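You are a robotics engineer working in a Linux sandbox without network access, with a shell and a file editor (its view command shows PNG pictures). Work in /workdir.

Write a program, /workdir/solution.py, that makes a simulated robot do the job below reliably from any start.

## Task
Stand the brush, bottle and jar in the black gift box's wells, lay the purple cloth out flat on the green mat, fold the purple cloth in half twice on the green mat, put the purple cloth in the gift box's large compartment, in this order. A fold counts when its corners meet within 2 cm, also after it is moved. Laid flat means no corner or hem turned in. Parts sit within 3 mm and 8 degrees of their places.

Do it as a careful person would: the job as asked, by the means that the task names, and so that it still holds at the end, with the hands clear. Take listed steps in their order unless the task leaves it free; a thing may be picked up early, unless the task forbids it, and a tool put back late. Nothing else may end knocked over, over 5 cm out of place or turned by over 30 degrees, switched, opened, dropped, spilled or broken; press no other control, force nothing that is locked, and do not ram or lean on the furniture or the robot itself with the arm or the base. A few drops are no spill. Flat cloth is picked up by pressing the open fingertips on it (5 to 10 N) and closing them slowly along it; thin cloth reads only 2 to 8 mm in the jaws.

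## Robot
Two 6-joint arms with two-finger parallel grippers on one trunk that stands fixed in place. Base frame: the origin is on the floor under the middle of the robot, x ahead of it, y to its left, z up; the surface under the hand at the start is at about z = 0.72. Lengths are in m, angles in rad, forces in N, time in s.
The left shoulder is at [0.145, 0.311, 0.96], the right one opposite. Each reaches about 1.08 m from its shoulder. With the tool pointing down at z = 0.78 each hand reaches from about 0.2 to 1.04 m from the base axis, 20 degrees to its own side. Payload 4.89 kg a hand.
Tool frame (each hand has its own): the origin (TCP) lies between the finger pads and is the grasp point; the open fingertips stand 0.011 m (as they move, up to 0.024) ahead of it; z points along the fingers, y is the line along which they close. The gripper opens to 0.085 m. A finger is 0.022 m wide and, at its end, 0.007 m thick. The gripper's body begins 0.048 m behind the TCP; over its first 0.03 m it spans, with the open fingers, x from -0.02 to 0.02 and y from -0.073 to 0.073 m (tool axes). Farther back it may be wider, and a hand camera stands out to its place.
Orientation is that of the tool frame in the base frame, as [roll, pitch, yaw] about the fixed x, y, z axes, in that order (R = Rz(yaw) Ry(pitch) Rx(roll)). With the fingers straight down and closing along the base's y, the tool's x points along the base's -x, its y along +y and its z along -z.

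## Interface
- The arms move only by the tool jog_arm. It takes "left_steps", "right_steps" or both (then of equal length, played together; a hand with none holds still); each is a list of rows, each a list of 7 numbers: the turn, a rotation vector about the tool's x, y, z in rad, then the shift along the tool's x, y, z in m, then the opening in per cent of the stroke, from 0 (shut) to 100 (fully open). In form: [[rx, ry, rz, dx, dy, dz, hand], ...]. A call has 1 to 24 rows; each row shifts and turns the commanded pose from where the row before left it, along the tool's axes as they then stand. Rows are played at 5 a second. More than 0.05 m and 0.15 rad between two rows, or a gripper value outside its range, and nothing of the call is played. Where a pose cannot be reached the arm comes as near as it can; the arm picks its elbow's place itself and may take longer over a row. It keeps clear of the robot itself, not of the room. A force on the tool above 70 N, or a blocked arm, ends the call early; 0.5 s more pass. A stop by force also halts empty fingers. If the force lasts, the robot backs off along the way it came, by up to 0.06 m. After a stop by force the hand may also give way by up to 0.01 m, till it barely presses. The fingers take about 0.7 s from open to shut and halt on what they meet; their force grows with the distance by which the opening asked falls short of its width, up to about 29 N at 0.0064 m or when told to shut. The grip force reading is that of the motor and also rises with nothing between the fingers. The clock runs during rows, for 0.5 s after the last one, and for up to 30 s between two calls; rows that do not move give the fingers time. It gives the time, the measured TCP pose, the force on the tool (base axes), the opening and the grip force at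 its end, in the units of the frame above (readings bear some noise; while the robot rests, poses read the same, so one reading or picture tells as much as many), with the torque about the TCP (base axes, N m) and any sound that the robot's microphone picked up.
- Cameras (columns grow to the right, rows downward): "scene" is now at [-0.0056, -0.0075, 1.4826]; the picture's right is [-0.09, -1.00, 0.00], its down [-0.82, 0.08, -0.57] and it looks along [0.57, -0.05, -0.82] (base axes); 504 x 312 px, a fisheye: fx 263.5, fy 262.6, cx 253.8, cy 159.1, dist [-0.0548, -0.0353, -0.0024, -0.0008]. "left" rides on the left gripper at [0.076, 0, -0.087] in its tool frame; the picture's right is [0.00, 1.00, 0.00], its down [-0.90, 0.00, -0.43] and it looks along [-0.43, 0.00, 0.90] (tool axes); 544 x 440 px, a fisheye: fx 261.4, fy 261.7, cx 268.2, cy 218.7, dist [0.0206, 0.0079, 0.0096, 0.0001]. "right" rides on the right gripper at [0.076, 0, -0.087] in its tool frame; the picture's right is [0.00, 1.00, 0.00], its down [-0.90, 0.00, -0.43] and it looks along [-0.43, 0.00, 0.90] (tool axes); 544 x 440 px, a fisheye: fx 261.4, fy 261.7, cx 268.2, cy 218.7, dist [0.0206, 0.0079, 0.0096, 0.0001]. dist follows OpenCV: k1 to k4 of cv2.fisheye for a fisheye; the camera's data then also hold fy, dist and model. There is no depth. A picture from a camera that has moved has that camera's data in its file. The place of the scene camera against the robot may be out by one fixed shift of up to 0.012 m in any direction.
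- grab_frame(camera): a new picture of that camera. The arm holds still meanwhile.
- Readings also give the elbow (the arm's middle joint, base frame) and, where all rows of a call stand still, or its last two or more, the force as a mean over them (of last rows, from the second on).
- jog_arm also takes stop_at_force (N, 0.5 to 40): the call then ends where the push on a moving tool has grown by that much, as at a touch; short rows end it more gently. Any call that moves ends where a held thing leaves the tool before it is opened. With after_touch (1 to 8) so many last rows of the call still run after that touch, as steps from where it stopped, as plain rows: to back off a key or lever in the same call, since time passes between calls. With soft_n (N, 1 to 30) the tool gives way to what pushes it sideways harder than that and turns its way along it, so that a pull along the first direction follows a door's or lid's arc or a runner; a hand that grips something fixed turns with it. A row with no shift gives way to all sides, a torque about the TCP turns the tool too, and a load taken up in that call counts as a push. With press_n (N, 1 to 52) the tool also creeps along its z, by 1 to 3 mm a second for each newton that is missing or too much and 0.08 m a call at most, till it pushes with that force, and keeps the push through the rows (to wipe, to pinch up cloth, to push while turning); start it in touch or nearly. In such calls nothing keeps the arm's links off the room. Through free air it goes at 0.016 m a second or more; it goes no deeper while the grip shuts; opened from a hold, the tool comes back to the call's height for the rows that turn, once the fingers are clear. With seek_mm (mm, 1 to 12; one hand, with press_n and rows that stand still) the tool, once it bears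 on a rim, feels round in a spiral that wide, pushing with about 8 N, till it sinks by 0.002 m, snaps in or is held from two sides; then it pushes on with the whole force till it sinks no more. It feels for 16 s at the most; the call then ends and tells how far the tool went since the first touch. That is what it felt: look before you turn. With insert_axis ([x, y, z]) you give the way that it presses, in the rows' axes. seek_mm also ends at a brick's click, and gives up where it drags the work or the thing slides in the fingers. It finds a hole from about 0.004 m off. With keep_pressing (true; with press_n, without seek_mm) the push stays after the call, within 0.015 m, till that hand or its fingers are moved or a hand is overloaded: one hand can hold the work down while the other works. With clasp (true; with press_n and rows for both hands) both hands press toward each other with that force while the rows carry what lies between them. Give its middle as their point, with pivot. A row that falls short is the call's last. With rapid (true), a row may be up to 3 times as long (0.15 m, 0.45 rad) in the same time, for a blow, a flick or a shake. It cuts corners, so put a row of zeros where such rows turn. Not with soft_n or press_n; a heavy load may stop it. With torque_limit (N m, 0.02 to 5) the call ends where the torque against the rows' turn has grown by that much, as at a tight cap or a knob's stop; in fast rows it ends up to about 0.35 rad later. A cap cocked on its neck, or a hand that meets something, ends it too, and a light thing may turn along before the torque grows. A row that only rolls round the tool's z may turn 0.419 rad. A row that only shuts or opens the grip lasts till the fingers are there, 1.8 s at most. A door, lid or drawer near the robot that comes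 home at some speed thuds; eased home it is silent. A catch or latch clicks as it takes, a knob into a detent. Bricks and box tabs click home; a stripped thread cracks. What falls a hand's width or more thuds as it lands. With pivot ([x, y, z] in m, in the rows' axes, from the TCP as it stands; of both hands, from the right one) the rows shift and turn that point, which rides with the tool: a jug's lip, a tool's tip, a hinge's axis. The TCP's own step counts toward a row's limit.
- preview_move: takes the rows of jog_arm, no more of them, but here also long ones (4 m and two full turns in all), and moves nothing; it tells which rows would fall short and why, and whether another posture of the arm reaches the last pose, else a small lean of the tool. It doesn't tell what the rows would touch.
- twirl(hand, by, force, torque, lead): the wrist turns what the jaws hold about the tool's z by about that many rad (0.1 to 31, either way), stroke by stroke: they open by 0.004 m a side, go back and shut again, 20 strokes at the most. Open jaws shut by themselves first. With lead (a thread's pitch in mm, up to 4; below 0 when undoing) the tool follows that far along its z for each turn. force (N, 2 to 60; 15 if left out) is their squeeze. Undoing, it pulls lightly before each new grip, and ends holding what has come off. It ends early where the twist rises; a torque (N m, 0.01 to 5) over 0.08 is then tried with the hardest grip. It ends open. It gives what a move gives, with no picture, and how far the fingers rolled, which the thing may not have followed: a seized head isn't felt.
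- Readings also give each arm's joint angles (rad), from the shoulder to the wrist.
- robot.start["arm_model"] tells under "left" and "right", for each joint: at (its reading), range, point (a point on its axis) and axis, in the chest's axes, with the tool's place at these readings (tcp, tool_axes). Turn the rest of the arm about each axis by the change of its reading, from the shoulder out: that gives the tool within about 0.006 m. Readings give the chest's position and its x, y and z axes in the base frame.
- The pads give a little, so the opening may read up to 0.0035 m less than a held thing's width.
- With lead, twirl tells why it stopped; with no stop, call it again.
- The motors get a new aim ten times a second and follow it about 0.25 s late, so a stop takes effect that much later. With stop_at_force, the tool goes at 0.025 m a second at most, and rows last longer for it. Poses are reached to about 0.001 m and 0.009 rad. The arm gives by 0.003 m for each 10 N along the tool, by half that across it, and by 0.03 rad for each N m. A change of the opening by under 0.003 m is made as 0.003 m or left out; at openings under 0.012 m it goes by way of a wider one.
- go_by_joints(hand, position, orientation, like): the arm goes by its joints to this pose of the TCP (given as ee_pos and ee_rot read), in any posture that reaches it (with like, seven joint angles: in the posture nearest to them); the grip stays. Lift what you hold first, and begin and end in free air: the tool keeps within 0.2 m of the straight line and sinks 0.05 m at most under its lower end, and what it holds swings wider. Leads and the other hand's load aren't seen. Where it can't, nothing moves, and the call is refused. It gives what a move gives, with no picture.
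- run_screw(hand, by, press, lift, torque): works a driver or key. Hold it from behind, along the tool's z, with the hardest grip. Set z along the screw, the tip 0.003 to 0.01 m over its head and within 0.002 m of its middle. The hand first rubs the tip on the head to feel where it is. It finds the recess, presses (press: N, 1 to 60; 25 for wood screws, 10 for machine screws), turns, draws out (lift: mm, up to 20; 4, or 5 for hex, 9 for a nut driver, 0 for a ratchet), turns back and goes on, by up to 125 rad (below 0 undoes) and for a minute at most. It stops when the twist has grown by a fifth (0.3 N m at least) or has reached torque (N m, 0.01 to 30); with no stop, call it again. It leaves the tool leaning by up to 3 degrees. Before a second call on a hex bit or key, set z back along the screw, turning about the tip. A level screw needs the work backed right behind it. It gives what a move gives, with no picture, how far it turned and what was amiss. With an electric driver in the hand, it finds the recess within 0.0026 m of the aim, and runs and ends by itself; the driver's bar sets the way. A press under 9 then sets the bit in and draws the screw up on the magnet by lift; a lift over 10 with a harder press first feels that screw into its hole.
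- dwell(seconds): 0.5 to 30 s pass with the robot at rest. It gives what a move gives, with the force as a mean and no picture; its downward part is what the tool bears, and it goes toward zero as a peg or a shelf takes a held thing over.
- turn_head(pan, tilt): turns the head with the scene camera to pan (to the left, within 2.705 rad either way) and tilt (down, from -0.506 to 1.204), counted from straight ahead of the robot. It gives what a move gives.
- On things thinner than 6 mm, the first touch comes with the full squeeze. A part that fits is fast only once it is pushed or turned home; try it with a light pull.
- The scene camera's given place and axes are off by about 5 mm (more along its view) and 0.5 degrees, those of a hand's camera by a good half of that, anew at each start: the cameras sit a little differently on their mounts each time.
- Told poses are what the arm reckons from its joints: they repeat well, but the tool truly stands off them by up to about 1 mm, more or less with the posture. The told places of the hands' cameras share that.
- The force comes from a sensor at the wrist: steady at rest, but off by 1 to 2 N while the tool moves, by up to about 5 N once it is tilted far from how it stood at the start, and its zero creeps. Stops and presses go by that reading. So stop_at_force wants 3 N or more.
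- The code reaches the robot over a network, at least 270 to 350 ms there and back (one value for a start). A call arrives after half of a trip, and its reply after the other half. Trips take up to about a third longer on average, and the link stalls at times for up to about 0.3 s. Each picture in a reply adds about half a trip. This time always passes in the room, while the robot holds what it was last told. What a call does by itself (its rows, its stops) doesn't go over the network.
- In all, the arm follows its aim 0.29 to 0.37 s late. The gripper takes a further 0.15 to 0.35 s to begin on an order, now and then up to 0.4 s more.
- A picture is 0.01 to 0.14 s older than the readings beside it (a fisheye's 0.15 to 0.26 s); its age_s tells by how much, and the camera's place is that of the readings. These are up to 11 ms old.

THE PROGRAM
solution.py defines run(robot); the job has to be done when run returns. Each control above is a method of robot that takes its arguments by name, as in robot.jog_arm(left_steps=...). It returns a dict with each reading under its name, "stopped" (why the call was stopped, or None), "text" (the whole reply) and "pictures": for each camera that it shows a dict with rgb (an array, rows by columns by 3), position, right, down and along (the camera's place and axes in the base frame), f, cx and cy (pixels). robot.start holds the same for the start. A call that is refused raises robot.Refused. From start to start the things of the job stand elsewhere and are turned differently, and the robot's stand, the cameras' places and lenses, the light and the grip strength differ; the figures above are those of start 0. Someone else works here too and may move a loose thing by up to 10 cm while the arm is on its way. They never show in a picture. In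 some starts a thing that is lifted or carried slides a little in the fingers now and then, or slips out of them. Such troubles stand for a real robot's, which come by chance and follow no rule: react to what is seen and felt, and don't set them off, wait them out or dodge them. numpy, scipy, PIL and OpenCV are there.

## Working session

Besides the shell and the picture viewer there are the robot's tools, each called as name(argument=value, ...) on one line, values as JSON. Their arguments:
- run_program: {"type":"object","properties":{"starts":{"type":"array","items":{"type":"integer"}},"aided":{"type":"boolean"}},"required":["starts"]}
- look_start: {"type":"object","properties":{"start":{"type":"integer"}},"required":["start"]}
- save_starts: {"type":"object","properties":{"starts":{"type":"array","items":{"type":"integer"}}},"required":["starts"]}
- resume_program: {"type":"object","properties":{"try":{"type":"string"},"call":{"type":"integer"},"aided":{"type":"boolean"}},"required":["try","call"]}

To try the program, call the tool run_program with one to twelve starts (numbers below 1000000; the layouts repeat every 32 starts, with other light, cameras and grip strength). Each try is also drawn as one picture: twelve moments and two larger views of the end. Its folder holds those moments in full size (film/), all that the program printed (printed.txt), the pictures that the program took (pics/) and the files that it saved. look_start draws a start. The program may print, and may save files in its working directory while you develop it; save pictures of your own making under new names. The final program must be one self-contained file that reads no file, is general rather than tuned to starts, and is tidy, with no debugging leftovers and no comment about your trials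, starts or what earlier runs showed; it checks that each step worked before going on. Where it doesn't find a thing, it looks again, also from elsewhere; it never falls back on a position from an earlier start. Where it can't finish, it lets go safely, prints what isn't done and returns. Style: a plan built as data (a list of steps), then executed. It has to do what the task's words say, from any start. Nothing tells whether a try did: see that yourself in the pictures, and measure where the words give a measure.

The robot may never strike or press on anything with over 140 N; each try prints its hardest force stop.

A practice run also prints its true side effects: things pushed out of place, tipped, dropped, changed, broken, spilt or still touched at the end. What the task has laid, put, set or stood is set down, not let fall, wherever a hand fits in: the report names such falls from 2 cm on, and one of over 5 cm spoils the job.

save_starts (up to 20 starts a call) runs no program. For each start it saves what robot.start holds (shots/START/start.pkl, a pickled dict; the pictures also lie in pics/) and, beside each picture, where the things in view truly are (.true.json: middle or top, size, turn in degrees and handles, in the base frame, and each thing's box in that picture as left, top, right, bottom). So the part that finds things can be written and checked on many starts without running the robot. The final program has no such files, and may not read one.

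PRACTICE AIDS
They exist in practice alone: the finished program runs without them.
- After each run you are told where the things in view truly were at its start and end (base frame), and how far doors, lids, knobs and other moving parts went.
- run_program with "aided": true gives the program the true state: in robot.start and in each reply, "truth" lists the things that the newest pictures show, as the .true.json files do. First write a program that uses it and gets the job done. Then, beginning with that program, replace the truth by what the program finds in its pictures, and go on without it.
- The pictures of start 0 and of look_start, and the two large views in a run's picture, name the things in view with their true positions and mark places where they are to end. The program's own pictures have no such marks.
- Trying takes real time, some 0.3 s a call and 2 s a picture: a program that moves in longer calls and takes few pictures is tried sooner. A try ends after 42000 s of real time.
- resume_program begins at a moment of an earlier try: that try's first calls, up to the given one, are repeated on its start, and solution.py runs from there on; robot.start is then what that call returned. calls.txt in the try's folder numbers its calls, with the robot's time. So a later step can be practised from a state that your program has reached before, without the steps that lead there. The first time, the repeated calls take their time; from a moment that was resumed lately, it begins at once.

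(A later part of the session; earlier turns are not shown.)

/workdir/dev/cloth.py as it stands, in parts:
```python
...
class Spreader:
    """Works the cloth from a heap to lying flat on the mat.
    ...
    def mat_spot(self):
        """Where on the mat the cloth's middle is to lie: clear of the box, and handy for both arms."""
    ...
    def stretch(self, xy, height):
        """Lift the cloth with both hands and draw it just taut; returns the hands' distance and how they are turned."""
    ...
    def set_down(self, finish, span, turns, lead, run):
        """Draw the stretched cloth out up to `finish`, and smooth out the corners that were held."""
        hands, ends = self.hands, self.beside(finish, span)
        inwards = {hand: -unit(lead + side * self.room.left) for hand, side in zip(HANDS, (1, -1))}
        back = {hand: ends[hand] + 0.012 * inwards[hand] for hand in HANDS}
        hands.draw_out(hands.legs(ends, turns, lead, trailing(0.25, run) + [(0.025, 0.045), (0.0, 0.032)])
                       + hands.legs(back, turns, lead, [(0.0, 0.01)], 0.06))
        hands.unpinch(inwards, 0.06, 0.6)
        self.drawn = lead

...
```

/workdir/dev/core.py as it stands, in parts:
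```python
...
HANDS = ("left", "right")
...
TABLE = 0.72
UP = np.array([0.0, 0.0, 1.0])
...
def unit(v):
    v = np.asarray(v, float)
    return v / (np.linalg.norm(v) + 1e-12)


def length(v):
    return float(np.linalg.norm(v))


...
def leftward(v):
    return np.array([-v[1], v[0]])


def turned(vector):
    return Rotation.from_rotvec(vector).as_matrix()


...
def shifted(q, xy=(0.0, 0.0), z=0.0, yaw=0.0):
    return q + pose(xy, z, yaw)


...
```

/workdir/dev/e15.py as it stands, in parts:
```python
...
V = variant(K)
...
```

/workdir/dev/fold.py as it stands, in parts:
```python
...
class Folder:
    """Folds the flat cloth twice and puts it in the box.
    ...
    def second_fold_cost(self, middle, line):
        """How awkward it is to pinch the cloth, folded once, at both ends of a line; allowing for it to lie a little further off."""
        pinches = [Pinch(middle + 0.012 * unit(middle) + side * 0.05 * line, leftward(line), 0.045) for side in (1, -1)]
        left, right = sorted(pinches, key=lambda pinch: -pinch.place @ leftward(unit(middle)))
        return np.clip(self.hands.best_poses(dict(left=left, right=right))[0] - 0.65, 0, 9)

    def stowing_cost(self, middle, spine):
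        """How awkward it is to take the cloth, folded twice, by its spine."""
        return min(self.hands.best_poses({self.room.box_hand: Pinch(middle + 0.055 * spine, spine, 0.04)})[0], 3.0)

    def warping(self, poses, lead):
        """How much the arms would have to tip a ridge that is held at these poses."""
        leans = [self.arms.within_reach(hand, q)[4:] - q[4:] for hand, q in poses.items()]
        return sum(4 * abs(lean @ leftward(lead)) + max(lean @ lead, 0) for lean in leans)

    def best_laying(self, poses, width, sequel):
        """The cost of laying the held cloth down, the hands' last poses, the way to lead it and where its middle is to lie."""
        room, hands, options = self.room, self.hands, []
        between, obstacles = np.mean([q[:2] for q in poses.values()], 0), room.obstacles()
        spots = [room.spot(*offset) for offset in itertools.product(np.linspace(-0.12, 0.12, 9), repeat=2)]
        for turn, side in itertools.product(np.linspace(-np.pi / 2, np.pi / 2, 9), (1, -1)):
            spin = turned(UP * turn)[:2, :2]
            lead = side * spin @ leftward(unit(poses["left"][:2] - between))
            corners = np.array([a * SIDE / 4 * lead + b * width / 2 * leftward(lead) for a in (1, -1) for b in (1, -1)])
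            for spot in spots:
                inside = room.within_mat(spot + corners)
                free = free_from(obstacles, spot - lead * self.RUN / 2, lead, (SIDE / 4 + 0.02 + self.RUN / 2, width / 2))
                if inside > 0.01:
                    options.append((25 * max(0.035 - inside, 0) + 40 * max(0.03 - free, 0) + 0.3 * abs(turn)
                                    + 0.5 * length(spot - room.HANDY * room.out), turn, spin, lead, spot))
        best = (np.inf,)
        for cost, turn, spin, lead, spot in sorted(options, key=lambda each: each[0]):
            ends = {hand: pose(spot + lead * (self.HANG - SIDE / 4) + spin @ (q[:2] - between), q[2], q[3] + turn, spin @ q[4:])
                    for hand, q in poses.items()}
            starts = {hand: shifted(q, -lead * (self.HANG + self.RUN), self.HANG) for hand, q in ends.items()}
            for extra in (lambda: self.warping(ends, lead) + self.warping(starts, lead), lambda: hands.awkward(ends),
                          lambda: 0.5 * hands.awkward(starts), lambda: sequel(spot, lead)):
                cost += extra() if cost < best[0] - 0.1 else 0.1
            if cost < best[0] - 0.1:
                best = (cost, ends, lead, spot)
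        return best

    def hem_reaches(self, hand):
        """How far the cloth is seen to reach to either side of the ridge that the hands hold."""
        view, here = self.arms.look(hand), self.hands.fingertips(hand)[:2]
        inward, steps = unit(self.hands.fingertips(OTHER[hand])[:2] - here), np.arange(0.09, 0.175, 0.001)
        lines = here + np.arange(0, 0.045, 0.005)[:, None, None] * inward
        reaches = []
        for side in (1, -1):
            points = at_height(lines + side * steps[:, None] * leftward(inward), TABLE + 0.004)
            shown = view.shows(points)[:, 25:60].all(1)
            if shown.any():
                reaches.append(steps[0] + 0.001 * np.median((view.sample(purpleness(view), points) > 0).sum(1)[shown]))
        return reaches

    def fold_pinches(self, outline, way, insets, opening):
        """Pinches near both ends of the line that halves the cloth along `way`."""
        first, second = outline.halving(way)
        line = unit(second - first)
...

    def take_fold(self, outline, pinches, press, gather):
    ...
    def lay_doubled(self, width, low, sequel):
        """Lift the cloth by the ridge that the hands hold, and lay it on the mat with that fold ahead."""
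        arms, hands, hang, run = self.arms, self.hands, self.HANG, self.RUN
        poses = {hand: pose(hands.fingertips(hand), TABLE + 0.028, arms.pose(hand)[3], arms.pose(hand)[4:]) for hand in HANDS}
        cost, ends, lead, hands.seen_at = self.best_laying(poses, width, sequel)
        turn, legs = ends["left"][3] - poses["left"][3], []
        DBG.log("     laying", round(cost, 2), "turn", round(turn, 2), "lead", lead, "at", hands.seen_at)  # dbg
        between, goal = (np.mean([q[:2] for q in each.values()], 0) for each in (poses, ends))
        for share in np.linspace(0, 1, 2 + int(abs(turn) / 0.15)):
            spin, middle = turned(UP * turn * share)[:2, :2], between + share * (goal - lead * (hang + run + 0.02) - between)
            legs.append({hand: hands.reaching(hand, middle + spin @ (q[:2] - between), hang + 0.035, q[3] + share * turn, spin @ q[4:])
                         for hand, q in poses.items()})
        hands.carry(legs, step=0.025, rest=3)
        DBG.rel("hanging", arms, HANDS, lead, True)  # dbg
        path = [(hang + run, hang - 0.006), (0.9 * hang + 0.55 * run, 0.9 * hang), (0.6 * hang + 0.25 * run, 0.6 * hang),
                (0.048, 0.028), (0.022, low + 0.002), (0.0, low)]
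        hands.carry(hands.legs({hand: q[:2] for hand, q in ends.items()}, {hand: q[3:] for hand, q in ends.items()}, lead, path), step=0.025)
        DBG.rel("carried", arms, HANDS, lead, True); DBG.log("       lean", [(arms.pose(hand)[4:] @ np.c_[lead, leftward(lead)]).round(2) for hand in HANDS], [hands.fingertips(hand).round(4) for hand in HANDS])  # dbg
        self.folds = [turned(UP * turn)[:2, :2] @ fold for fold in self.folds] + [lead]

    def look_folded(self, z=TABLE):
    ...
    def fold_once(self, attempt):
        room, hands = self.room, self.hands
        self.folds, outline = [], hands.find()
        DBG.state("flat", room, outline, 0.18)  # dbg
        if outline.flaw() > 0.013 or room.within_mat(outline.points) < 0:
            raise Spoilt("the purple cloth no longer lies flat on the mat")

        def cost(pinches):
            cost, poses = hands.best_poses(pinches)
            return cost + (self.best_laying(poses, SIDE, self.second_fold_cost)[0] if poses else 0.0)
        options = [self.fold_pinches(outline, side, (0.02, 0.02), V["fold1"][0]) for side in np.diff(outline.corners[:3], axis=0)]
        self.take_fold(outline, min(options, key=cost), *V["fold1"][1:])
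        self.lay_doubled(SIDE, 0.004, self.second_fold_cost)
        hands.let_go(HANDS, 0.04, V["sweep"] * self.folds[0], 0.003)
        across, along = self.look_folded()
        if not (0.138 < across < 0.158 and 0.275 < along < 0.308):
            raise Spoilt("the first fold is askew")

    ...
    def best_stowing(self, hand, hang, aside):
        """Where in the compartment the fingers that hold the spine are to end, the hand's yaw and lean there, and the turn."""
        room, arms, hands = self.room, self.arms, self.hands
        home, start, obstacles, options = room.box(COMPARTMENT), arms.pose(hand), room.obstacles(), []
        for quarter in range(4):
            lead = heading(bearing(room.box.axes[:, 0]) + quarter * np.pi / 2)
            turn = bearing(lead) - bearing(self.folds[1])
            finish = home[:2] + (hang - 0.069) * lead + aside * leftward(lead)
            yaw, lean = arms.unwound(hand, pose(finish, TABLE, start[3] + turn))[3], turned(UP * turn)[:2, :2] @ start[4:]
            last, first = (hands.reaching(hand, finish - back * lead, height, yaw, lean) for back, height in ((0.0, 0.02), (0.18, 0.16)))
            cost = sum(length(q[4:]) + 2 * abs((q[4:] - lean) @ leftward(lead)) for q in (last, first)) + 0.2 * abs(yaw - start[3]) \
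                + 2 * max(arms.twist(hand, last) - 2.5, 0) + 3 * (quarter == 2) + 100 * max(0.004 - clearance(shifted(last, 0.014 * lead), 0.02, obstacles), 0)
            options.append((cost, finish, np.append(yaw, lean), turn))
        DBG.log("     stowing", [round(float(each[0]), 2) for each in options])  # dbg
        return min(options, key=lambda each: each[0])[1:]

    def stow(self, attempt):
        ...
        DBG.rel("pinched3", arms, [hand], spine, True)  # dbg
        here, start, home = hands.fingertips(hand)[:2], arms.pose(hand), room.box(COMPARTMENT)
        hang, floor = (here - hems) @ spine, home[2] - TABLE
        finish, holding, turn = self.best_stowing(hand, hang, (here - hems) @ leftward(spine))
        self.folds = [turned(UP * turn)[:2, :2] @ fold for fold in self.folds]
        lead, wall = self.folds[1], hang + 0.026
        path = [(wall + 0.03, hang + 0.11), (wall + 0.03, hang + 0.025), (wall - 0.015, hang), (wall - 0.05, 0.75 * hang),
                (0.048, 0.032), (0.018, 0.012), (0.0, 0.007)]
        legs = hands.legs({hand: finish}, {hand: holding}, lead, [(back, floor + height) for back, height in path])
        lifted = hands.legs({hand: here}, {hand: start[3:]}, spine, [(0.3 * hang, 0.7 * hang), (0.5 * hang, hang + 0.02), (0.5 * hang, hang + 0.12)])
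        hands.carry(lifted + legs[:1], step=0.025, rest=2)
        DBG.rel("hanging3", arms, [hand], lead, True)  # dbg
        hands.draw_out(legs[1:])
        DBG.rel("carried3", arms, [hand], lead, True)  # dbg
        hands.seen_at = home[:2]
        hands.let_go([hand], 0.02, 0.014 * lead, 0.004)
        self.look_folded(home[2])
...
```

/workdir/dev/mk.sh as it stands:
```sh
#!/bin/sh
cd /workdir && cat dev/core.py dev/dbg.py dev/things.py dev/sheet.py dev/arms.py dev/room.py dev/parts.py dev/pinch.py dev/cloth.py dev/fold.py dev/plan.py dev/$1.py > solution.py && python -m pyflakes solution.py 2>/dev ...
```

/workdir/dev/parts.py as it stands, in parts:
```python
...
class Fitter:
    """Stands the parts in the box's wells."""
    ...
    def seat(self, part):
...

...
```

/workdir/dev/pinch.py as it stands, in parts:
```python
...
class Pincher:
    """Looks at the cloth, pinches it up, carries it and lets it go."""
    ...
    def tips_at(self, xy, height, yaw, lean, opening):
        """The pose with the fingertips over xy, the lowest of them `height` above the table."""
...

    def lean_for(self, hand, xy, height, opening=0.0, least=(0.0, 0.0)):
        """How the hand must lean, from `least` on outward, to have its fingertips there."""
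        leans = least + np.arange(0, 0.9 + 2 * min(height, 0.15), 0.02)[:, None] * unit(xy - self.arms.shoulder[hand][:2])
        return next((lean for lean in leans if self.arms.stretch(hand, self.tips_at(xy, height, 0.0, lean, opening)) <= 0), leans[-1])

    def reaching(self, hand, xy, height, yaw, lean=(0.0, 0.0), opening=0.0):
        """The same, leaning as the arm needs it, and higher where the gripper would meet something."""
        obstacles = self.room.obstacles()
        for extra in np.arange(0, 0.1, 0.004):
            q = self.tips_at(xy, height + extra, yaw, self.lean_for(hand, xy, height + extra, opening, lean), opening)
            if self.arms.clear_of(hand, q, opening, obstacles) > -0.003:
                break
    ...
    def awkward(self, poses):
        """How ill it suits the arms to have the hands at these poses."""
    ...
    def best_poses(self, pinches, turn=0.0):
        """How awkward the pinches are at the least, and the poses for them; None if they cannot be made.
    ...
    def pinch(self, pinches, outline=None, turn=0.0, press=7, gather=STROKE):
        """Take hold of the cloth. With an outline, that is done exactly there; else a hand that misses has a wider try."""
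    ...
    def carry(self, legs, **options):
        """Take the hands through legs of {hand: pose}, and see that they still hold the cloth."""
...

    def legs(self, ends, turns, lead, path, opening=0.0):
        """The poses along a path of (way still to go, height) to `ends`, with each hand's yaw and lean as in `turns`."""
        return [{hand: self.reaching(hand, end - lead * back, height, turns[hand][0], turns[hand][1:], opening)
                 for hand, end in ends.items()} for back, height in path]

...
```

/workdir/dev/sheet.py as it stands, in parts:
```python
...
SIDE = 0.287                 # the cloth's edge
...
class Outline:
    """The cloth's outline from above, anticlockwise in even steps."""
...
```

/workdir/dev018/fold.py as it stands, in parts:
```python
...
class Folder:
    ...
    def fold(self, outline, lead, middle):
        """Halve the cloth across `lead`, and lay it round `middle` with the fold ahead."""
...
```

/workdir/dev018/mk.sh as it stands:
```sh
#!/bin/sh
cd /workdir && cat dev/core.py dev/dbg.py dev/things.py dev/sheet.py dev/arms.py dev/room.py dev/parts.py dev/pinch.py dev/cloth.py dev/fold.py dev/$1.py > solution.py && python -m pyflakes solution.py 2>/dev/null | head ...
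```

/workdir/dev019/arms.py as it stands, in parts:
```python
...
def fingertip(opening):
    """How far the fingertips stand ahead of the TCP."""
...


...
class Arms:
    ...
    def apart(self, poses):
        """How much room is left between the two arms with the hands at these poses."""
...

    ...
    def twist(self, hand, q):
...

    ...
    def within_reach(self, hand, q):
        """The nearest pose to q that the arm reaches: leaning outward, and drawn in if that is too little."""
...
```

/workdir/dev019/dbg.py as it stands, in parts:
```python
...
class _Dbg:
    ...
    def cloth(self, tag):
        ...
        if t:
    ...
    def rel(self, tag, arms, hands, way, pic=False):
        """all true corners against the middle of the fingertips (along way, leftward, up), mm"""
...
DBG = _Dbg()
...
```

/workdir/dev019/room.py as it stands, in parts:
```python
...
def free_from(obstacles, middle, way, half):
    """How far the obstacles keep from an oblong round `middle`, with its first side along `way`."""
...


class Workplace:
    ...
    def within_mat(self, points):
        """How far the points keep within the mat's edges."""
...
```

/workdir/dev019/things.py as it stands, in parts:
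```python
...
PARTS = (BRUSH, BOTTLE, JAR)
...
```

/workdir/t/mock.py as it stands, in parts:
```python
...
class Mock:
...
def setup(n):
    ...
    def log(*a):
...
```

```bash
cd /workdir && cat > t/lay.py <<'EOF'
import sys
src=open('/workdir/t/mock.py').read().split("if __name__=='__main__':")[0]; exec(src)
DBG.log=lambda *a:None
np.set_printoptions(precision=2,suppress=True,linewidth=200)
def rect(xy,lead,a,b):
    P=np.array([xy+lead*a*i+leftward(lead)*b*j for i,j in ((1,1),(-1,1),(-1,-1),(1,-1))]); return Outline(np.vstack([np.linspace(p,q,40,endpoint=False) for p,q in zip(P,np.roll(P,-1,0))]),False)
for n in map(int,sys.argv[1:]):
    T,r,room=setup(n); H=Pincher(room); S=Spreader(H); F=Folder(H)
    for p in PARTS: room.parts[p.name]=Fitter(room).seat(p)
    c=S.mat_spot(); o=rect(c,room.out,0.146,0.146)
    print(n,'mat',room.mat,'spot',c)
    for name,way in (('radial',room.out),('tang',room.left)):
        p=F.fold_pinches(o,way,(0.02,0.02),0.048); cost,poses=H.best_poses(p)
        if not poses: print('  ',name,'none'); continue
        c1,ends,lead,spot=F.best_laying(poses,SIDE,F.second_fold_cost)
        st={h:shifted(q,-lead*0.158,0.128) for h,q in ends.items()}
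        print('  ',name,'pinch',round(cost,2),[round(length(q[4:]),2) for q in poses.values()],'lay',round(c1,2),'turn',round(ends['left'][3]-poses['left'][3],2),'lead',lead,spot,'warp',round(F.warping(ends,lead),2),round(F.warping(st,lead),2),'awk',round(H.awkward(ends),2),round(H.awkward(st),2),'seq',round(F.second_fold_cost(spot,lead),2),end=' || ')
        o2=rect(spot,lead,0.073,0.146); p=F.fold_pinches(o2,lead,(0.026,0.02),0.048); cost,poses=H.best_poses(p)
        if not poses: print('f2 none'); continue
        c2,ends,lead,spot=F.best_laying(poses,SIDE/2,F.stowing_cost)
        st={h:shifted(q,-lead*0.158,0.128) for h,q in ends.items()}
        print('f2 pinch',round(cost,2),[round(length(q[4:]),2) for q in poses.values()],'lay',round(c2,2),'turn',round(ends['left'][3]-poses['left'][3],2),'lead',lead,spot,'warp',round(F.warping(ends,lead),2),round(F.warping(st,lead),2),'awk',round(H.awkward(ends),2),round(H.awkward(st),2),'seq',round(F.stowing_cost(spot,lead),2))
EOF
(timeout 560 python t/lay.py 0 3 19 20 10 > /tmp/a.txt 2>&1 &  timeout 560 python t/lay.py 16 23 4 9 25 31 6 > /tmp/b.txt 2>&1; wait); cat /tmp/a.txt /tmp/b.txt | sed 's/np.float64//g'
```

```text
0 mat [ 0.76 -0.26] spot [ 0.73 -0.22]
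   radial pinch 0.26 [0.0, 0.0] lay 0.78 turn 0.0 lead [ 0. -1.] [ 0.73 -0.17] warp 0.0 0.0 awk 0.44 0.34 seq 0.04 || f2 pinch 0.69 [0.15, 0.15] lay 0.41 turn 0.0 lead [-1.  0.] [ 0.67 -0.17] warp 0.0 0.0 awk 0.11 0.11 seq 0.14
   tang pinch 0.38 [0.0, 0.0] lay 0.75 turn -0.39 lead [ 0.92 -0.38] [ 0.7  -0.23] warp 0.13 0.0 awk 0.01 0.0 seq 0.2 || f2 pinch 0.85 [0.3, 0.3] lay 1.35 turn 0.0 lead [0.38 0.92] [ 0.7  -0.17] warp 0.0 0.0 awk 0.81 0.81 seq 0.02
3 mat [ 0.76 -0.31] spot [ 0.73 -0.27]
   radial pinch 0.37 [0.0, 0.0] lay 0.86 turn 0.0 lead [ 0. -1.] [ 0.73 -0.25] warp 0.0 0.0 awk 0.45 0.41 seq 0.05 || f2 pinch 0.7 [0.15, 0.15] lay 0.45 turn 0.0 lead [-1.  0.] [ 0.67 -0.22] warp 0.0 0.03 awk 0.11 0.1 seq 0.13
   tang pinch 0.36 [0.0, 0.0] lay 1.37 turn -0.39 lead [-0.92  0.38] [ 0.7  -0.28] warp 0.0 0.49 awk 0.0 0.39 seq 0.19 || f2 pinch 0.85 [0.3, 0.3] lay 1.43 turn 0.0 lead [0.38 0.92] [ 0.7  -0.25] warp 0.0 0.0 awk 0.81 0.81 seq 0.07
19 mat [ 0.81 -0.36] spot [ 0.76 -0.37]
   radial pinch 0.77 [0.6, 0.0] lay 3.0 turn 0.0 lead [0. 1.] [ 0.78 -0.3 ] warp 0.0 0.54 awk 0.82 1.55 seq 0.38 || f2 pinch 0.93 [0.0, 0.52] lay 1.79 turn 0.39 lead [-0.92 -0.38] [ 0.72 -0.33] warp 0.0 0.0 awk 0.54 0.54 seq 0.43
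   tang pinch 0.71 [0.0, 0.36] lay 3.04 turn 1.57 lead [0. 1.] [ 0.78 -0.3 ] warp 0.0 0.76 awk 0.37 1.15 seq 0.38 || f2 pinch 0.93 [0.0, 0.52] lay 1.79 turn 0.39 lead [-0.92 -0.38] [ 0.72 -0.33] warp 0.0 0.0 awk 0.54 0.54 seq 0.43
20 mat [ 0.76 -0.21] spot [ 0.73 -0.26]
   radial pinch 0.31 [0.0, 0.0] lay 0.85 turn 0.0 lead [ 0. -1.] [ 0.73 -0.24] warp 0.0 0.0 awk 0.45 0.4 seq 0.05 || f2 pinch 0.7 [0.15, 0.15] lay 0.42 turn 0.0 lead [-1.  0.] [ 0.67 -0.21] warp 0.0 0.0 awk 0.11 0.11 seq 0.13
   tang pinch 0.37 [0.0, 0.0] lay 1.32 turn 1.57 lead [-0. -1.] [ 0.73 -0.24] warp 0.0 0.0 awk 0.45 0.4 seq 0.05 || f2 pinch 0.7 [0.15, 0.15] lay 0.42 turn 0.0 lead [-1.  0.] [ 0.67 -0.21] warp 0.0 0.0 awk 0.11 0.11 seq 0.13
10 mat [ 0.76 -0.21] spot [ 0.73 -0.17]
   radial pinch 0.24 [0.0, 0.0] lay 0.43 turn -0.39 lead [0.38 0.92] [ 0.76 -0.18] warp 0.0 0.0 awk 0.04 0.26 seq 0.0 || f2 pinch 0.7 [0.15, 0.15] lay 0.54 turn 0.0 lead [-0.92  0.38] [ 0.7  -0.12] warp 0.0 0.06 awk 0.11 0.11 seq 0.21
   tang pinch 0.4 [0.0, 0.0] lay 0.7 turn -0.39 lead [ 0.92 -0.38] [ 0.73 -0.21] warp 0.22 0.0 awk 0.03 0.0 seq 0.19 || f2 pinch 0.85 [0.3, 0.3] lay 1.34 turn 0.0 lead [0.38 0.92] [ 0.7  -0.15] warp 0.0 0.0 awk 0.81 0.81 seq 0.02
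16 mat [ 0.76 -0.41] spot [ 0.72 -0.36]
   radial pinch 0.82 [0.32, 0.0] lay 0.93 turn 0.0 lead [ 0. -1.] [ 0.73 -0.32] warp 0.22 0.0 awk 0.27 0.2 seq 0.16 || f2 pinch 0.76 [0.36, 0.0] lay 1.03 turn 0.0 lead [-1.  0.] [ 0.67 -0.29] warp 0.0 0.16 awk 0.26 0.32 seq 0.12
   tang pinch 0.5 [0.0, 0.16] lay 1.65 turn 1.57 lead [-0. -1.] [ 0.73 -0.32] warp 0.47 0.0 awk 0.3 0.15 seq 0.16 || f2 pinch 0.76 [0.36, 0.0] lay 1.03 turn 0.0 lead [-1.  0.] [ 0.67 -0.29] warp 0.0 0.16 awk 0.26 0.32 seq 0.12
23 mat [ 0.76 -0.41] spot [ 0.72 -0.38]
   radial pinch 0.78 [0.48, 0.0] lay 1.69 turn 0.0 lead [0. 1.] [ 0.73 -0.32] warp 0.0 0.49 awk 0.46 0.8 seq 0.16 || f2 pinch 0.72 [0.0, 0.32] lay 1.16 turn 0.0 lead [-1.  0.] [ 0.64 -0.29] warp 0.0 0.0 awk 0.2 0.2 seq 0.12
   tang pinch 0.57 [0.0, 0.24] lay 1.9 turn 1.57 lead [0. 1.] [ 0.73 -0.32] warp 0.0 0.72 awk 0.12 0.51 seq 0.16 || f2 pinch 0.72 [0.0, 0.32] lay 1.16 turn 0.0 lead [-1.  0.] [ 0.64 -0.29] warp 0.0 0.0 awk 0.2 0.2 seq 0.12
4 mat [0.44 0.01] spot [ 0.47 -0.  ]
   radial pinch 0.18 [0.0, 0.0] lay 0.11 turn 0.0 lead [ 0. -1.] [0.47 0.1 ] warp 0.0 0.0 awk 0.04 0.0 seq 0.0 || f2 pinch 0.65 [0.15, 0.15] lay 0.33 turn 0.0 lead [-1.  0.] [0.53 0.01] warp 0.0 0.0 awk 0.11 0.11 seq 0.15
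   tang pinch 0.36 [0.0, 0.0] lay 0.26 turn 0.0 lead [-1.  0.] [0.53 0.01] warp 0.0 0.0 awk 0.0 0.0 seq 0.25 || f2 pinch 0.91 [0.3, 0.3] lay 1.29 turn 0.0 lead [ 0. -1.] [0.53 0.01] warp 0.0 0.0 awk 0.81 0.81 seq 0.07
9 mat [0.44 0.01] spot [0.47 0.02]
   radial pinch 0.18 [0.0, 0.0] lay 0.11 turn 0.0 lead [ 0. -1.] [0.47 0.1 ] warp 0.0 0.0 awk 0.04 0.0 seq 0.0 || f2 pinch 0.65 [0.15, 0.15] lay 0.33 turn 0.0 lead [-1.  0.] [0.53 0.01] warp 0.0 0.0 awk 0.11 0.11 seq 0.15
   tang pinch 0.36 [0.0, 0.0] lay 0.26 turn 0.0 lead [-1.  0.] [0.53 0.01] warp 0.0 0.0 awk 0.0 0.0 seq 0.25 || f2 pinch 0.91 [0.3, 0.3] lay 1.29 turn 0.0 lead [ 0. -1.] [0.53 0.01] warp 0.0 0.0 awk 0.81 0.81 seq 0.07
25 mat [ 0.44 -0.19] spot [ 0.47 -0.15]
   radial pinch 0.16 [0.0, 0.0] lay 0.11 turn 0.0 lead [0. 1.] [ 0.47 -0.1 ] warp 0.0 0.0 awk 0.04 0.0 seq 0.0 || f2 pinch 0.65 [0.15, 0.15] lay 0.39 turn 0.0 lead [-1.  0.] [ 0.53 -0.1 ] warp 0.0 0.0 awk 0.11 0.11 seq 0.18
   tang pinch 0.38 [0.0, 0.0] lay 0.31 turn 0.0 lead [-1.  0.] [ 0.53 -0.16] warp 0.0 0.0 awk 0.0 0.0 seq 0.23 || f2 pinch 0.89 [0.3, 0.3] lay 1.33 turn 0.0 lead [0. 1.] [ 0.53 -0.1 ] warp 0.0 0.0 awk 0.81 0.81 seq 0.07
31 mat [0.59 0.04] spot [0.58 0.08]
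   radial pinch 0.18 [0.0, 0.0] lay 0.16 turn 0.0 lead [-0.71  0.71] [0.54 0.12] warp 0.0 0.0 awk 0.0 0.0 seq 0.01 || f2 pinch 0.66 [0.15, 0.15] lay 0.53 turn 0.0 lead [-0.71 -0.71] [0.59 0.16] warp 0.0 0.0 awk 0.11 0.11 seq 0.22
   tang pinch 0.26 [0.0, 0.0] lay 0.19 turn 0.0 lead [-0.71 -0.71] [0.54 0.04] warp 0.0 0.0 awk 0.0 0.0 seq 0.0 || f2 pinch 0.65 [0.15, 0.15] lay 0.52 turn 0.0 lead [-0.71  0.71] [ 0.54 -0.05] warp 0.0 0.0 awk 0.19 0.11 seq 0.04
6 mat [ 0.44 -0.09] spot [ 0.47 -0.05]
   radial pinch 0.17 [0.0, 0.0] lay 0.15 turn 0.0 lead [ 0. -1.] [ 0.47 -0.06] warp 0.0 0.0 awk 0.0 0.19 seq 0.0 || f2 pinch 0.65 [0.15, 0.15] lay 0.33 turn 0.0 lead [-1.  0.] [0.53 0.  ] warp 0.0 0.0 awk 0.11 0.11 seq 0.15
   tang pinch 0.37 [0.0, 0.0] lay 0.28 turn 0.0 lead [-1.  0.] [ 0.53 -0.06] warp 0.0 0.0 awk 0.0 0.0 seq 0.25 || f2 pinch 0.91 [0.3, 0.3] lay 1.31 turn 0.0 lead [0. 1.] [0.53 0.  ] warp 0.0 0.0 awk 0.81 0.81 seq 0.09
```

```bash
cd /workdir && python - <<'EOF'
s=open('dev/fold.py').read()
a=s.index('    def best_laying('); b=s.index('    def hem_reaches(')
s=s[:a]+'''    def best_laying(self, poses, width, sequel):
        """The hands' poses once the held cloth is laid down, the way to lead it and where its middle is to lie.

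        `sequel` tells how well a place suits the step that follows.
        """
        room, hands, options, best = self.room, self.hands, [], (np.inf,)
        between, obstacles = np.mean([q[:2] for q in poses.values()], 0), room.obstacles()
        for side, *offset in itertools.product((1, -1), np.linspace(-0.132, 0.132, 12), np.linspace(-0.14, 0.14, 11)):
            lead, spot = side * leftward(unit(poses["left"][:2] - between)), room.spot(*offset)
            inside = room.within_mat(spot + [a * SIDE / 4 * lead + b * width / 2 * leftward(lead) for a in (1, -1) for b in (1, -1)])
            free = free_from(obstacles, spot - lead * self.RUN / 2, lead, (SIDE / 4 + 0.02 + self.RUN / 2, width / 2))
            options.append((25 * max(0.03 - inside, 0) + 200 * max(0.012 - inside, 0) + 40 * max(0.03 - free, 0)
                            + 0.5 * length(spot - room.HANDY * room.out), lead, spot))
        for cost, lead, spot in sorted(options, key=lambda each: each[0]):
            ends = {hand: shifted(q, spot + lead * (self.HANG - SIDE / 4) - between) for hand, q in poses.items()}
            starts = {hand: shifted(q, -lead * (self.HANG + self.RUN), self.HANG) for hand, q in ends.items()}
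            for extra in (lambda: self.warping(ends, lead) + self.warping(starts, lead), lambda: hands.awkward(ends),
                          lambda: 0.5 * hands.awkward(starts), lambda: sequel(spot, lead)):
                cost += extra() if cost < best[0] - 0.05 else 0.05
            if cost < best[0] - 0.05:
                best = (cost, ends, lead, spot)
        DBG.log("     laying", round(best[0], 2), "lead", best[2], "at", best[3])  # dbg
        return best[1:]

'''+s[b:]
a=s.index('        cost, ends, lead, hands.seen_at = self.best_laying'); b=s.index('        DBG.rel("carried", arms')
s=s[:a]+'''        ends, lead, hands.seen_at = self.best_laying(poses, width, sequel)
        path = [(hang + run + 0.02, hang + 0.03), (hang + run, hang - 0.006), (0.9 * hang + 0.55 * run, 0.9 * hang),
                (0.6 * hang + 0.25 * run, 0.6 * hang), (0.048, 0.028), (0.022, low + 0.002), (0.0, low)]
        turns = {hand: q[3:] for hand, q in poses.items()}
        legs = hands.legs({hand: q[:2] for hand, q in ends.items()}, turns, lead, path)
        hands.carry(hands.legs({hand: q[:2] for hand, q in poses.items()}, turns, lead, [(0.0, hang + 0.03)]) + legs[:1], step=0.025, rest=3)
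        DBG.rel("hanging", arms, HANDS, lead, True)  # dbg
        hands.carry(legs[1:], step=0.025)
'''+s[b:]
s=s.replace('''        self.folds = [turned(UP * turn)[:2, :2] @ fold for fold in self.folds] + [lead]
''','''        self.folds.append(lead)
''')
a=s.index('\n        def cost(pinches):'); b=s.index('        self.lay_doubled(SIDE, 0.004')
s=s[:a]+'''        options = [self.fold_pinches(outline, way, (0.02, 0.02), V["fold1"][0]) for way in (room.out, room.left)]
        self.take_fold(outline, options[hands.best_poses(options[0])[1] is None], *V["fold1"][1:])
'''+s[b:]
open('dev/fold.py','w').write(s)
EOF
sh dev/mk.sh e15; (timeout 570 python t/mock.py 0 3 19 20 10 16 23 1 2 5 8 11 15 17 22 24 > /tmp/a.txt 2>&1 &  timeout 570 python t/mock.py 4 6 7 9 12 13 14 18 21 25 31 26 27 28 29 30 > /tmp/b.txt 2>&1; wait); cat /tmp/a.txt /tmp/b.txt | cut -c1-200
```

```text
0 ok 0 t 350 flat 0.077 0.12 | iron 0.061 0.20 | f1 0.015 0.00 | f2 0.041 0.16 | stow 0.208 0.00 | after 0.224 0.00 short 0 work [ 0.54 -0.28] mat [ 0.76 -0.26] [ 0.73 -0.22] 9
3 ok 0 t 358 flat 0.079 0.24 | iron 0.061 0.32 | f1 0.014 0.19 | f2 0.041 0.15 | stow 0.273 0.00 | after 0.229 0.00 short 0.0 work [ 0.55 -0.33] mat [ 0.76 -0.31] [ 0.73 -0.27] 8
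19 ok 0 t 339 flat 0.062 0.71 | iron 0.062 0.03 | f1 0.001 0.83 | f2 0.048 0.51 | stow 0.376 0.00 | after 0.378 0.00 short 0.003 work [ 0.57 -0.44] mat [ 0.81 -0.36] [ 0.76 -0.37] 12
20 ok 0 t 357 flat 0.080 0.20 | iron 0.061 0.28 | f1 0.016 0.14 | f2 0.042 0.15 | stow 0.258 0.00 | after 0.205 0.00 short 0.0 work [ 0.55 -0.35] mat [ 0.76 -0.21] [ 0.73 -0.26] 7
10 ok 0 t 342 flat 0.076 0.02 | iron 0.061 0.08 | f1 0.018 0.00 | f2 0.042 0.15 | stow 0.076 0.16 | after 0.107 0.05 short 0.0 work [ 0.52 -0.23] mat [ 0.76 -0.21] [ 0.73 -0.17] 9
16 ok 0 t 347 flat 0.079 0.46 | iron 0.061 0.57 | f1 0.008 0.44 | f2 0.045 0.39 | stow 0.298 0.00 | after 0.298 0.00 short 0.003 work [ 0.5  -0.41] mat [ 0.76 -0.41] [ 0.72 -0.36] 8
23 ok 0 t 331 flat 0.104 0.50 | iron 0.059 0.00 | f1 0.017 0.70 | f2 0.043 0.35 | stow 0.338 0.00 | after 0.378 0.00 short 0 work [ 0.56 -0.45] mat [ 0.76 -0.41] [ 0.72 -0.38] 8
1 ok 0 t 360 flat 0.081 0.22 | iron 0.061 0.32 | f1 0.013 0.19 | f2 0.042 0.15 | stow 0.213 0.03 | after 0.199 0.00 short 0.0 work [ 0.56 -0.37] mat [ 0.76 -0.31] [ 0.72 -0.29] 8
2 ok 0 t 336 flat 0.077 0.38 | iron 0.061 0.48 | f1 0.015 0.10 | f2 0.042 0.16 | stow 0.352 0.24 | after 0.495 0.00 short 0.0 work [ 0.51 -0.21] mat [ 0.81 -0.31] [ 0.77 -0.27] 8
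5 ok 0 t 357 flat 0.077 0.22 | iron 0.061 0.32 | f1 0.014 0.00 | f2 0.042 0.15 | stow 0.070 0.06 | after 0.073 0.00 short 0 work [ 0.5  -0.17] mat [ 0.76 -0.31] [ 0.73 -0.27] 8
8 ok 0 t 329 flat 0.075 0.04 | iron 0.061 0.08 | f1 0.016 0.06 | f2 0.042 0.15 | stow 0.337 0.44 | after 0.417 0.00 short 0 work [ 0.5  -0.19] mat [ 0.76 -0.21] [ 0.73 -0.17] 8
11 ok 0 t 344 flat 0.078 0.38 | iron 0.061 0.48 | f1 0.012 0.14 | f2 0.045 0.22 | stow 0.352 0.24 | after 0.482 0.00 short 0.0 work [ 0.53 -0.25] mat [ 0.81 -0.31] [ 0.77 -0.27] 8
15 ok 0 t 357 flat 0.080 0.38 | iron 0.061 0.48 | f1 0.008 0.33 | f2 0.044 0.22 | stow 0.275 0.00 | after 0.287 0.00 short 0 work [ 0.56 -0.36] mat [ 0.81 -0.26] [ 0.77 -0.28] 8
17 ok 0 t 350 flat 0.079 0.21 | iron 0.061 0.28 | f1 0.017 0.01 | f2 0.042 0.15 | stow 0.260 0.00 | after 0.212 0.00 short 0 work [ 0.55 -0.32] mat [ 0.76 -0.26] [ 0.73 -0.26] 8
22 ok 0 t 324 flat 0.074 0.04 | iron 0.061 0.08 | f1 0.016 0.06 | f2 0.042 0.15 | stow 0.337 0.44 | after 0.431 0.00 short 0 work [ 0.5  -0.15] mat [ 0.76 -0.21] [ 0.73 -0.17] 8
24 ok 0 t 357 flat 0.077 0.30 | iron 0.061 0.40 | f1 0.014 0.08 | f2 0.041 0.28 | stow 0.173 0.00 | after 0.181 0.00 short 0.0 work [ 0.53 -0.26] mat [ 0.81 -0.26] [ 0.78 -0.22] 8
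4 ok 0 t 305 flat 0.373 0.00 | iron 0.061 0.00 | f1 0.037 0.00 | f2 0.042 0.15 | stow 0.299 0.00 | after 0.430 0.00 short 0 work [0.5  0.05] mat [0.44 0.01] [ 0.47 -0.  ] 8
6 ok 0 t 318 flat 0.077 0.00 | iron 0.061 0.00 | f1 0.039 0.00 | f2 0.041 0.15 | stow 0.413 0.00 | after 0.454 0.00 short 0 work [ 0.5  -0.01] mat [ 0.44 -0.09] [ 0.47 -0.05] 8
7 ok 0 t 307 flat 0.373 0.00 | iron 0.061 0.00 | f1 0.037 0.00 | f2 0.042 0.15 | stow 0.295 0.00 | after 0.427 0.00 short 0 work [0.5  0.05] mat [0.44 0.01] [ 0.47 -0.  ] 8
9 ok 0 t 317 flat 0.076 0.00 | iron 0.061 0.00 | f1 0.036 0.00 | f2 0.041 0.15 | stow 0.299 0.00 | after 0.443 0.00 short 0 work [0.5  0.09] mat [0.44 0.01] [0.47 0.02] 7
12 ok 0 t 310 flat 0.336 0.00 | iron 0.061 0.00 | f1 0.039 0.00 | f2 0.041 0.15 | stow 0.295 0.00 | after 0.423 0.00 short 0 work [0.5  0.07] mat [0.44 0.01] [ 0.47 -0.  ] 8
13 ok 0 t 317 flat 0.076 0.00 | iron 0.061 0.00 | f1 0.036 0.00 | f2 0.042 0.15 | stow 0.295 0.00 | after 0.440 0.00 short 0 work [0.5  0.09] mat [0.44 0.01] [0.47 0.02] 8
14 ok 0 t 309 flat 0.353 0.00 | iron 0.061 0.00 | f1 0.036 0.00 | f2 0.042 0.15 | stow 0.299 0.00 | after 0.442 0.00 short 0 work [0.5  0.03] mat [0.44 0.01] [ 0.47 -0.  ] 7
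18 ok 0 t 302 flat 0.393 0.00 | iron 0.061 0.00 | f1 0.039 0.00 | f2 0.041 0.15 | stow 0.295 0.00 | after 0.431 0.00 short 0 work [0.5  0.07] mat [0.44 0.01] [ 0.47 -0.  ] 8
21 ok 0 t 307 flat 0.373 0.00 | iron 0.061 0.00 | f1 0.037 0.00 | f2 0.041 0.15 | stow 0.295 0.00 | after 0.423 0.00 short 0 work [0.5  0.05] mat [0.44 0.01] [ 0.47 -0.  ] 8
25 ok 0 t 322 flat 0.076 0.00 | iron 0.061 0.01 | f1 0.040 0.00 | f2 0.042 0.15 | stow 0.403 0.00 | after 0.490 0.00 short 0 work [ 0.5  -0.01] mat [ 0.44 -0.19] [ 0.47 -0.15] 8
31 ok 0 t 301 flat 0.354 0.00 | iron 0.047 0.00 | f1 0.058 0.00 | f2 0.042 0.15 | stow 0.227 0.26 | after 0.398 0.24 short 0.0 work [0.56 0.09] mat [0.59 0.04] [0.58 0.08] 7
26 ok 0 t 355 flat 0.079 0.24 | iron 0.061 0.32 | f1 0.014 0.07 | f2 0.042 0.15 | stow 0.258 0.00 | after 0.207 0.00 short 0.0 work [ 0.55 -0.33] mat [ 0.76 -0.31] [ 0.73 -0.27] 8
27 ok 0 t 330 flat 0.074 0.03 | iron 0.061 0.08 | f1 0.016 0.06 | f2 0.041 0.15 | stow 0.337 0.44 | after 0.481 0.00 short 0 work [ 0.5  -0.13] mat [ 0.76 -0.21] [ 0.73 -0.17] 8
28 ok 0 t 365 flat 0.079 0.50 | iron 0.061 0.60 | f1 0.008 0.26 | f2 0.038 0.31 | stow 0.237 0.00 | after 0.212 0.00 short 0.0 work [ 0.54 -0.3 ] mat [ 0.81 -0.36] [ 0.77 -0.31] 9
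29 ok 0 t 356 flat 0.078 0.26 | iron 0.061 0.32 | f1 0.014 0.00 | f2 0.042 0.23 | stow 0.114 0.00 | after 0.110 0.00 short 0.0 work [ 0.54 -0.27] mat [ 0.76 -0.31] [ 0.73 -0.27] 8
30 ok 0 t 360 flat 0.089 0.34 | iron 0.061 0.44 | f1 0.011 0.37 | f2 0.037 0.31 | stow 0.300 0.00 | after 0.281 0.00 short 0.0 work [ 0.56 -0.4 ] mat [ 0.76 -0.36] [ 0.72 -0.33] 8
```

```bash
cd /workdir && python - <<'EOF'
def sub(path, old, new, count=1):
    s=open(path).read(); assert s.count(old)>=1, (path, old[:60]); open(path,'w').write(s.replace(old,new,count))
sub('dev/pinch.py','''    def lean_for(self, hand, xy, height, opening=0.0, least=(0.0, 0.0)):
        """How the hand must lean, from `least` on outward, to have its fingertips there."""
        leans = least + np.arange(0, 0.9 + 2 * min(height, 0.15), 0.02)[:, None] * unit(xy - self.arms.shoulder[hand][:2])
        return next((lean for lean in leans if self.arms.stretch(hand, self.tips_at(xy, height, 0.0, lean, opening)) <= 0), leans[-1])

    def reaching(self, hand, xy, height, yaw, lean=(0.0, 0.0), opening=0.0):
        """The same, leaning as the arm needs it, and higher where the gripper would meet something."""
        obstacles = self.room.obstacles()
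        for extra in np.arange(0, 0.1, 0.004):
            q = self.tips_at(xy, height + extra, yaw, self.lean_for(hand, xy, height + extra, opening, lean), opening)
''','''    def lean_for(self, hand, xy, height, opening=0.0, least=(0.0, 0.0), line=None):
        """How the hand must lean, from `least` on, to have its fingertips there: along `line` if a little will do, else outward."""
        outward, steps = unit(xy - self.arms.shoulder[hand][:2]), np.arange(0, 0.9 + 2 * min(height, 0.15), 0.02)[:, None]
        leans = least + steps * outward
        if line is not None:
            leans = np.vstack([least + steps[:30] * line * np.sign(line @ outward), leans])
        return next((lean for lean in leans if self.arms.stretch(hand, self.tips_at(xy, height, 0.0, lean, opening)) <= 0), leans[-1])

    def reaching(self, hand, xy, height, yaw, lean=(0.0, 0.0), opening=0.0, line=None):
        """The same as a pose, and higher where the gripper would meet something."""
        obstacles = self.room.obstacles()
        for extra in np.arange(0, 0.1, 0.004):
            q = self.tips_at(xy, height + extra, yaw, self.lean_for(hand, xy, height + extra, opening, lean, line), opening)
''')
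sub('dev/pinch.py','''    def legs(self, ends, turns, lead, path, opening=0.0):
        """The poses along a path of (way still to go, height) to `ends`, with each hand's yaw and lean as in `turns`."""
        return [{hand: self.reaching(hand, end - lead * back, height, turns[hand][0], turns[hand][1:], opening)
''','''    def legs(self, ends, turns, lead, path, **how):
        """The poses along a path of (way still to go, height) to `ends`, with each hand's yaw and lean as in `turns`."""
        return [{hand: self.reaching(hand, end - lead * back, height, turns[hand][0], turns[hand][1:], **how)
''')
sub('dev/cloth.py','[(0.0, 0.01)], 0.06))','[(0.0, 0.01)], opening=0.06))')
sub('dev/fold.py','''        leans = [self.arms.within_reach(hand, q)[4:] - q[4:] for hand, q in poses.items()]
''','''        leans = [self.hands.lean_for(hand, q[:2], q[2] - TABLE - fingertip(0), 0.0, q[4:], lead) - q[4:] for hand, q in poses.items()]
''')
sub('dev/fold.py','''        legs = hands.legs({hand: q[:2] for hand, q in ends.items()}, turns, lead, path)
        hands.carry(hands.legs({hand: q[:2] for hand, q in poses.items()}, turns, lead, [(0.0, hang + 0.03)]) + legs[:1], step=0.025, rest=3)
''','''        lifted, legs = (hands.legs({hand: q[:2] for hand, q in places.items()}, turns, lead, way, line=lead)
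                        for places, way in ((poses, [(0.0, hang + 0.03)]), (ends, path)))
        hands.carry(lifted + legs[:1], step=0.025, rest=3)
''')
sub('dev/fold.py','''            last, first = (hands.reaching(hand, finish - back * lead, height, yaw, lean) for back''','''            last, first = (hands.reaching(hand, finish - back * lead, height, yaw, lean, line=lead) for back''')
sub('dev/fold.py','''[(back, floor + height) for back, height in path])''','''[(back, floor + height) for back, height in path], line=lead)''')
EOF
sh dev/mk.sh e15; (L=1 timeout 570 python t/mock.py 19 23 28 8 > /tmp/a.txt 2>&1 &  L=1 timeout 570 python t/mock.py 16 30 2 31 > /tmp/b.txt 2>&1; wait); cat /tmp/a.txt /tmp/b.txt | grep -v "iron [12]\|slide" | cut -c1-200
```

```text
     take fold 0.048 7 0.031 0.77
     laying 2.05 lead [0. 1.] at [ 0.77 -0.3 ]
     take fold 0.04 10 0.085 0.89
     laying 2.55 lead [ 1. -0.] at [ 0.7  -0.28]
     stowing [1.03, 0.64, 3.31, 0.01]
smooth 0.1977025178058043
19 ok 0 t 339 flat 0.062 0.71 | iron 0.062 0.03 | f1 0.001 0.68 | f2 0.048 0.49 | stow 0.376 0.00 | after 0.378 0.00 short 0.003 work [ 0.57 -0.44] mat [ 0.81 -0.36] [ 0.76 -0.37] 13
     take fold 0.04 7 0.085 0.79
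     laying 1.24 lead [0. 1.] at [ 0.72 -0.33]
     take fold 0.043 10 0.029 0.72
     laying 1.64 lead [1. 0.] at [ 0.65 -0.3 ]
     stowing [0.29, 0.61, 4.56, 0.02]
smooth 0.17675964992036736
23 ok 0 t 331 flat 0.104 0.50 | iron 0.059 0.00 | f1 0.015 0.59 | f2 0.043 0.33 | stow 0.338 0.00 | after 0.378 0.00 short 0 work [ 0.56 -0.45] mat [ 0.76 -0.41] [ 0.72 -0.38] 9
     take fold 0.04 7 0.085 0.62
     laying 0.59 lead [0. 1.] at [ 0.77 -0.25]
     take fold 0.04 10 0.085 0.64
     laying 2.51 lead [ 1. -0.] at [ 0.75 -0.25]
     stowing [0.68, 0.92, 3.5, 0.01]
smooth 0.17440698393249496
28 ok 0 t 358 flat 0.079 0.50 | iron 0.061 0.60 | f1 0.015 0.38 | f2 0.030 0.28 | stow 0.237 0.00 | after 0.252 0.00 short 0 work [ 0.54 -0.3 ] mat [ 0.81 -0.36] [ 0.77 -0.31] 11
     take fold 0.048 7 0.031 0.34
     laying 0.83 lead [-0. -1.] at [ 0.72 -0.1 ]
     take fold 0.043 10 0.029 0.69
     laying 1.23 lead [1. 0.] at [ 0.8 -0.1]
     stowing [1.18, 1.49, 5.19, 1.59]
smooth 0.01638097200868147
8 ok 0 t 329 flat 0.075 0.04 | iron 0.061 0.08 | f1 0.018 0.12 | f2 0.042 0.15 | stow 0.337 0.44 | after 0.417 0.00 short 0 work [ 0.5  -0.19] mat [ 0.76 -0.21] [ 0.73 -0.17] 9
     take fold 0.04 7 0.085 0.79
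     laying 0.73 lead [0. 1.] at [ 0.72 -0.3 ]
     take fold 0.04 10 0.085 0.78
     laying 1.73 lead [ 1. -0.] at [ 0.65 -0.3 ]
     stowing [0.29, 0.6, 4.39, 0.03]
smooth 0.1647627607087429
16 ok 0 t 342 flat 0.079 0.46 | iron 0.061 0.57 | f1 0.013 0.44 | f2 0.046 0.23 | stow 0.305 0.00 | after 0.350 0.00 short 0.003 work [ 0.5  -0.41] mat [ 0.76 -0.41] [ 0.72 -0.36] 10
     take fold 0.048 7 0.031 0.65
     laying 0.47 lead [0. 1.] at [ 0.72 -0.28]
     take fold 0.048 10 0.029 0.7
     laying 1.07 lead [1. 0.] at [ 0.65 -0.25]
     stowing [0.48, 0.65, 3.34, 0.02]
smooth 0.16236590456782277
30 ok 0 t 328 flat 0.089 0.34 | iron 0.061 0.44 | f1 0.011 0.36 | f2 0.041 0.16 | stow 0.300 0.00 | after 0.327 0.00 short 0.0 work [ 0.56 -0.4 ] mat [ 0.76 -0.36] [ 0.72 -0.33] 9
     take fold 0.048 7 0.031 0.48
     laying 0.64 lead [0. 1.] at [ 0.8 -0.2]
     take fold 0.043 10 0.029 0.74
     laying 1.62 lead [ 1. -0.] at [ 0.73 -0.2 ]
     stowing [2.04, 0.72, 4.04, 2.05]
smooth 0.22368732942355468
2 ok 0 t 336 flat 0.077 0.38 | iron 0.061 0.48 | f1 0.015 0.32 | f2 0.045 0.20 | stow 0.367 0.36 | after 0.479 0.00 short 0.0 work [ 0.51 -0.21] mat [ 0.81 -0.31] [ 0.77 -0.27] 9
     take fold 0.048 7 0.031 0.18
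     laying 0.15 lead [-0.71  0.71] at [0.53 0.14]
     take fold 0.04 10 0.085 0.66
     laying 0.83 lead [-0.71 -0.71] at [0.45 0.05]
     stowing [1.23, 0.69, 3.99, 1.4]
smooth 0.2514103318552907
31 ok 0 t 301 flat 0.354 0.00 | iron 0.047 0.00 | f1 0.058 0.00 | f2 0.042 0.15 | stow 0.227 0.36 | after 0.398 0.24 short 0.0 work [0.56 0.09] mat [0.59 0.04] [0.58 0.08] 7
```

```bash
cd /workdir && cat > /tmp/p.py <<'EOF'
import sys
src=open('/workdir/t/mock.py').read()
src=src.replace("if __name__=='__main__':","""
_bl=Folder.best_laying
def bl(s,poses,width,sequel):
    ends,lead,spot=_bl(s,poses,width,sequel); H=s.hands
    np.set_printoptions(precision=3,suppress=True,linewidth=200)
    print({h:q for h,q in poses.items()})
    for l in (lead,-lead):
        e={h:shifted(q,(l-lead)*0.056) for h,q in ends.items()}; st={h:shifted(q,-l*0.158,0.128) for h,q in e.items()}
        print('  ',l,'warp',s.warping(e,l),s.warping(st,l),'awk',H.awkward(e),H.awkward(st),'seq',sequel(spot,l),'apart',s.arms.apart(e),[s.arms.twist(h,q) for h,q in e.items()])
    return ends,lead,spot
Folder.best_laying=bl
if __name__=='__main__':""")
exec(src)
EOF
python /tmp/p.py 16 0 | cut -c1-250
```

```text
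{'left': array([ 0.596, -0.36 ,  0.748, -0.   ,  0.32 ,  0.   ]), 'right': array([ 0.842, -0.36 ,  0.748, -0.   ,  0.   ,  0.   ])}
   [0. 1.] warp 0.0 0.0 awk 0.20479999999479173 0.639118831848061 seq 0.029242880409756422 apart 0.06736981787472526 [np.float64(0.7931445300860799), np.float64(0.05651793829086216)]
   [-0. -1.] warp 0.0 0.0 awk 0.3192536125156088 0.20479999999479173 seq 0.02924288040975631 apart 0.039277319373959146 [np.float64(0.8818585790109605), np.float64(0.08584671735982387)]
{'left': array([ 0.724, -0.247,  0.748, -1.571, -0.   , -0.23 ]), 'right': array([ 0.724, -0.343,  0.748,  1.571,  0.   ,  0.15 ])}
   [ 1. -0.] warp 0.0 0.0 awk 0.31650049129296237 0.31650049129296237 seq 1.0976168080251254 apart 0.036714975434811975 [np.float64(0.9617547662741452), np.float64(1.7201146690132134)]
   [-1.  0.] warp 0.0 0.0 awk 0.31650049129296237 0.4299540656567625 seq 3.0 apart 0.036714975434811975 [np.float64(0.8815167229708953), np.float64(1.7519851711751384)]
16 ok 0 t 342 flat 0.079 0.46 | iron 0.061 0.57 | f1 0.013 0.44 | f2 0.046 0.23 | stow 0.305 0.00 | after 0.350 0.00 short 0.003 work [ 0.5  -0.41] mat [ 0.76 -0.41] [ 0.72 -0.36] 10
{'left': array([ 0.609, -0.22 ,  0.748,  0.   ,  0.   ,  0.   ]), 'right': array([ 0.856, -0.22 ,  0.748, -0.   ,  0.   ,  0.   ])}
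   [-0.  1.] warp 0.0 2.707519305353033e-32 awk 0.5124724904948743 0.15758036150343974 seq 0.02856235674001295 apart 0.01937637547525628 [np.float64(0.5870710079145085), np.float64(0.1583259384565566)]
   [ 0. -1.] warp 0.03999999999935223 2.832076164322088e-32 awk 0.46848793000258354 0.8543717897023133 seq 0.02856235674001295 apart 0.017381666039059884 [np.float64(0.6910473307065272), np.float64(0.03126215653080791)]
{'left': array([ 0.796, -0.153,  0.748, -1.571,  0.   , -0.19 ]), 'right': array([ 0.796, -0.249,  0.748,  1.571,  0.   ,  0.15 ])}
   [-1.  0.] warp 0.0 0.0 awk 0.28977959751020316 0.28977959751020316 seq 0.13933180465176578 apart 0.03637102012393903 [np.float64(1.0339280819887886), np.float64(1.4709643146400737)]
   [ 1. -0.] warp 0.0 0.0 awk 0.28977959751020316 0.28977959751020316 seq 0.5173334596638766 apart 0.03637102012393903 [np.float64(1.1059039900947358), np.float64(1.4878169720415146)]
0 ok 0 t 326 flat 0.077 0.12 | iron 0.061 0.20 | f1 0.012 0.38 | f2 0.044 0.20 | stow 0.292 0.00 | after 0.404 0.00 short 0 work [ 0.54 -0.28] mat [ 0.76 -0.26] [ 0.73 -0.22] 9
```

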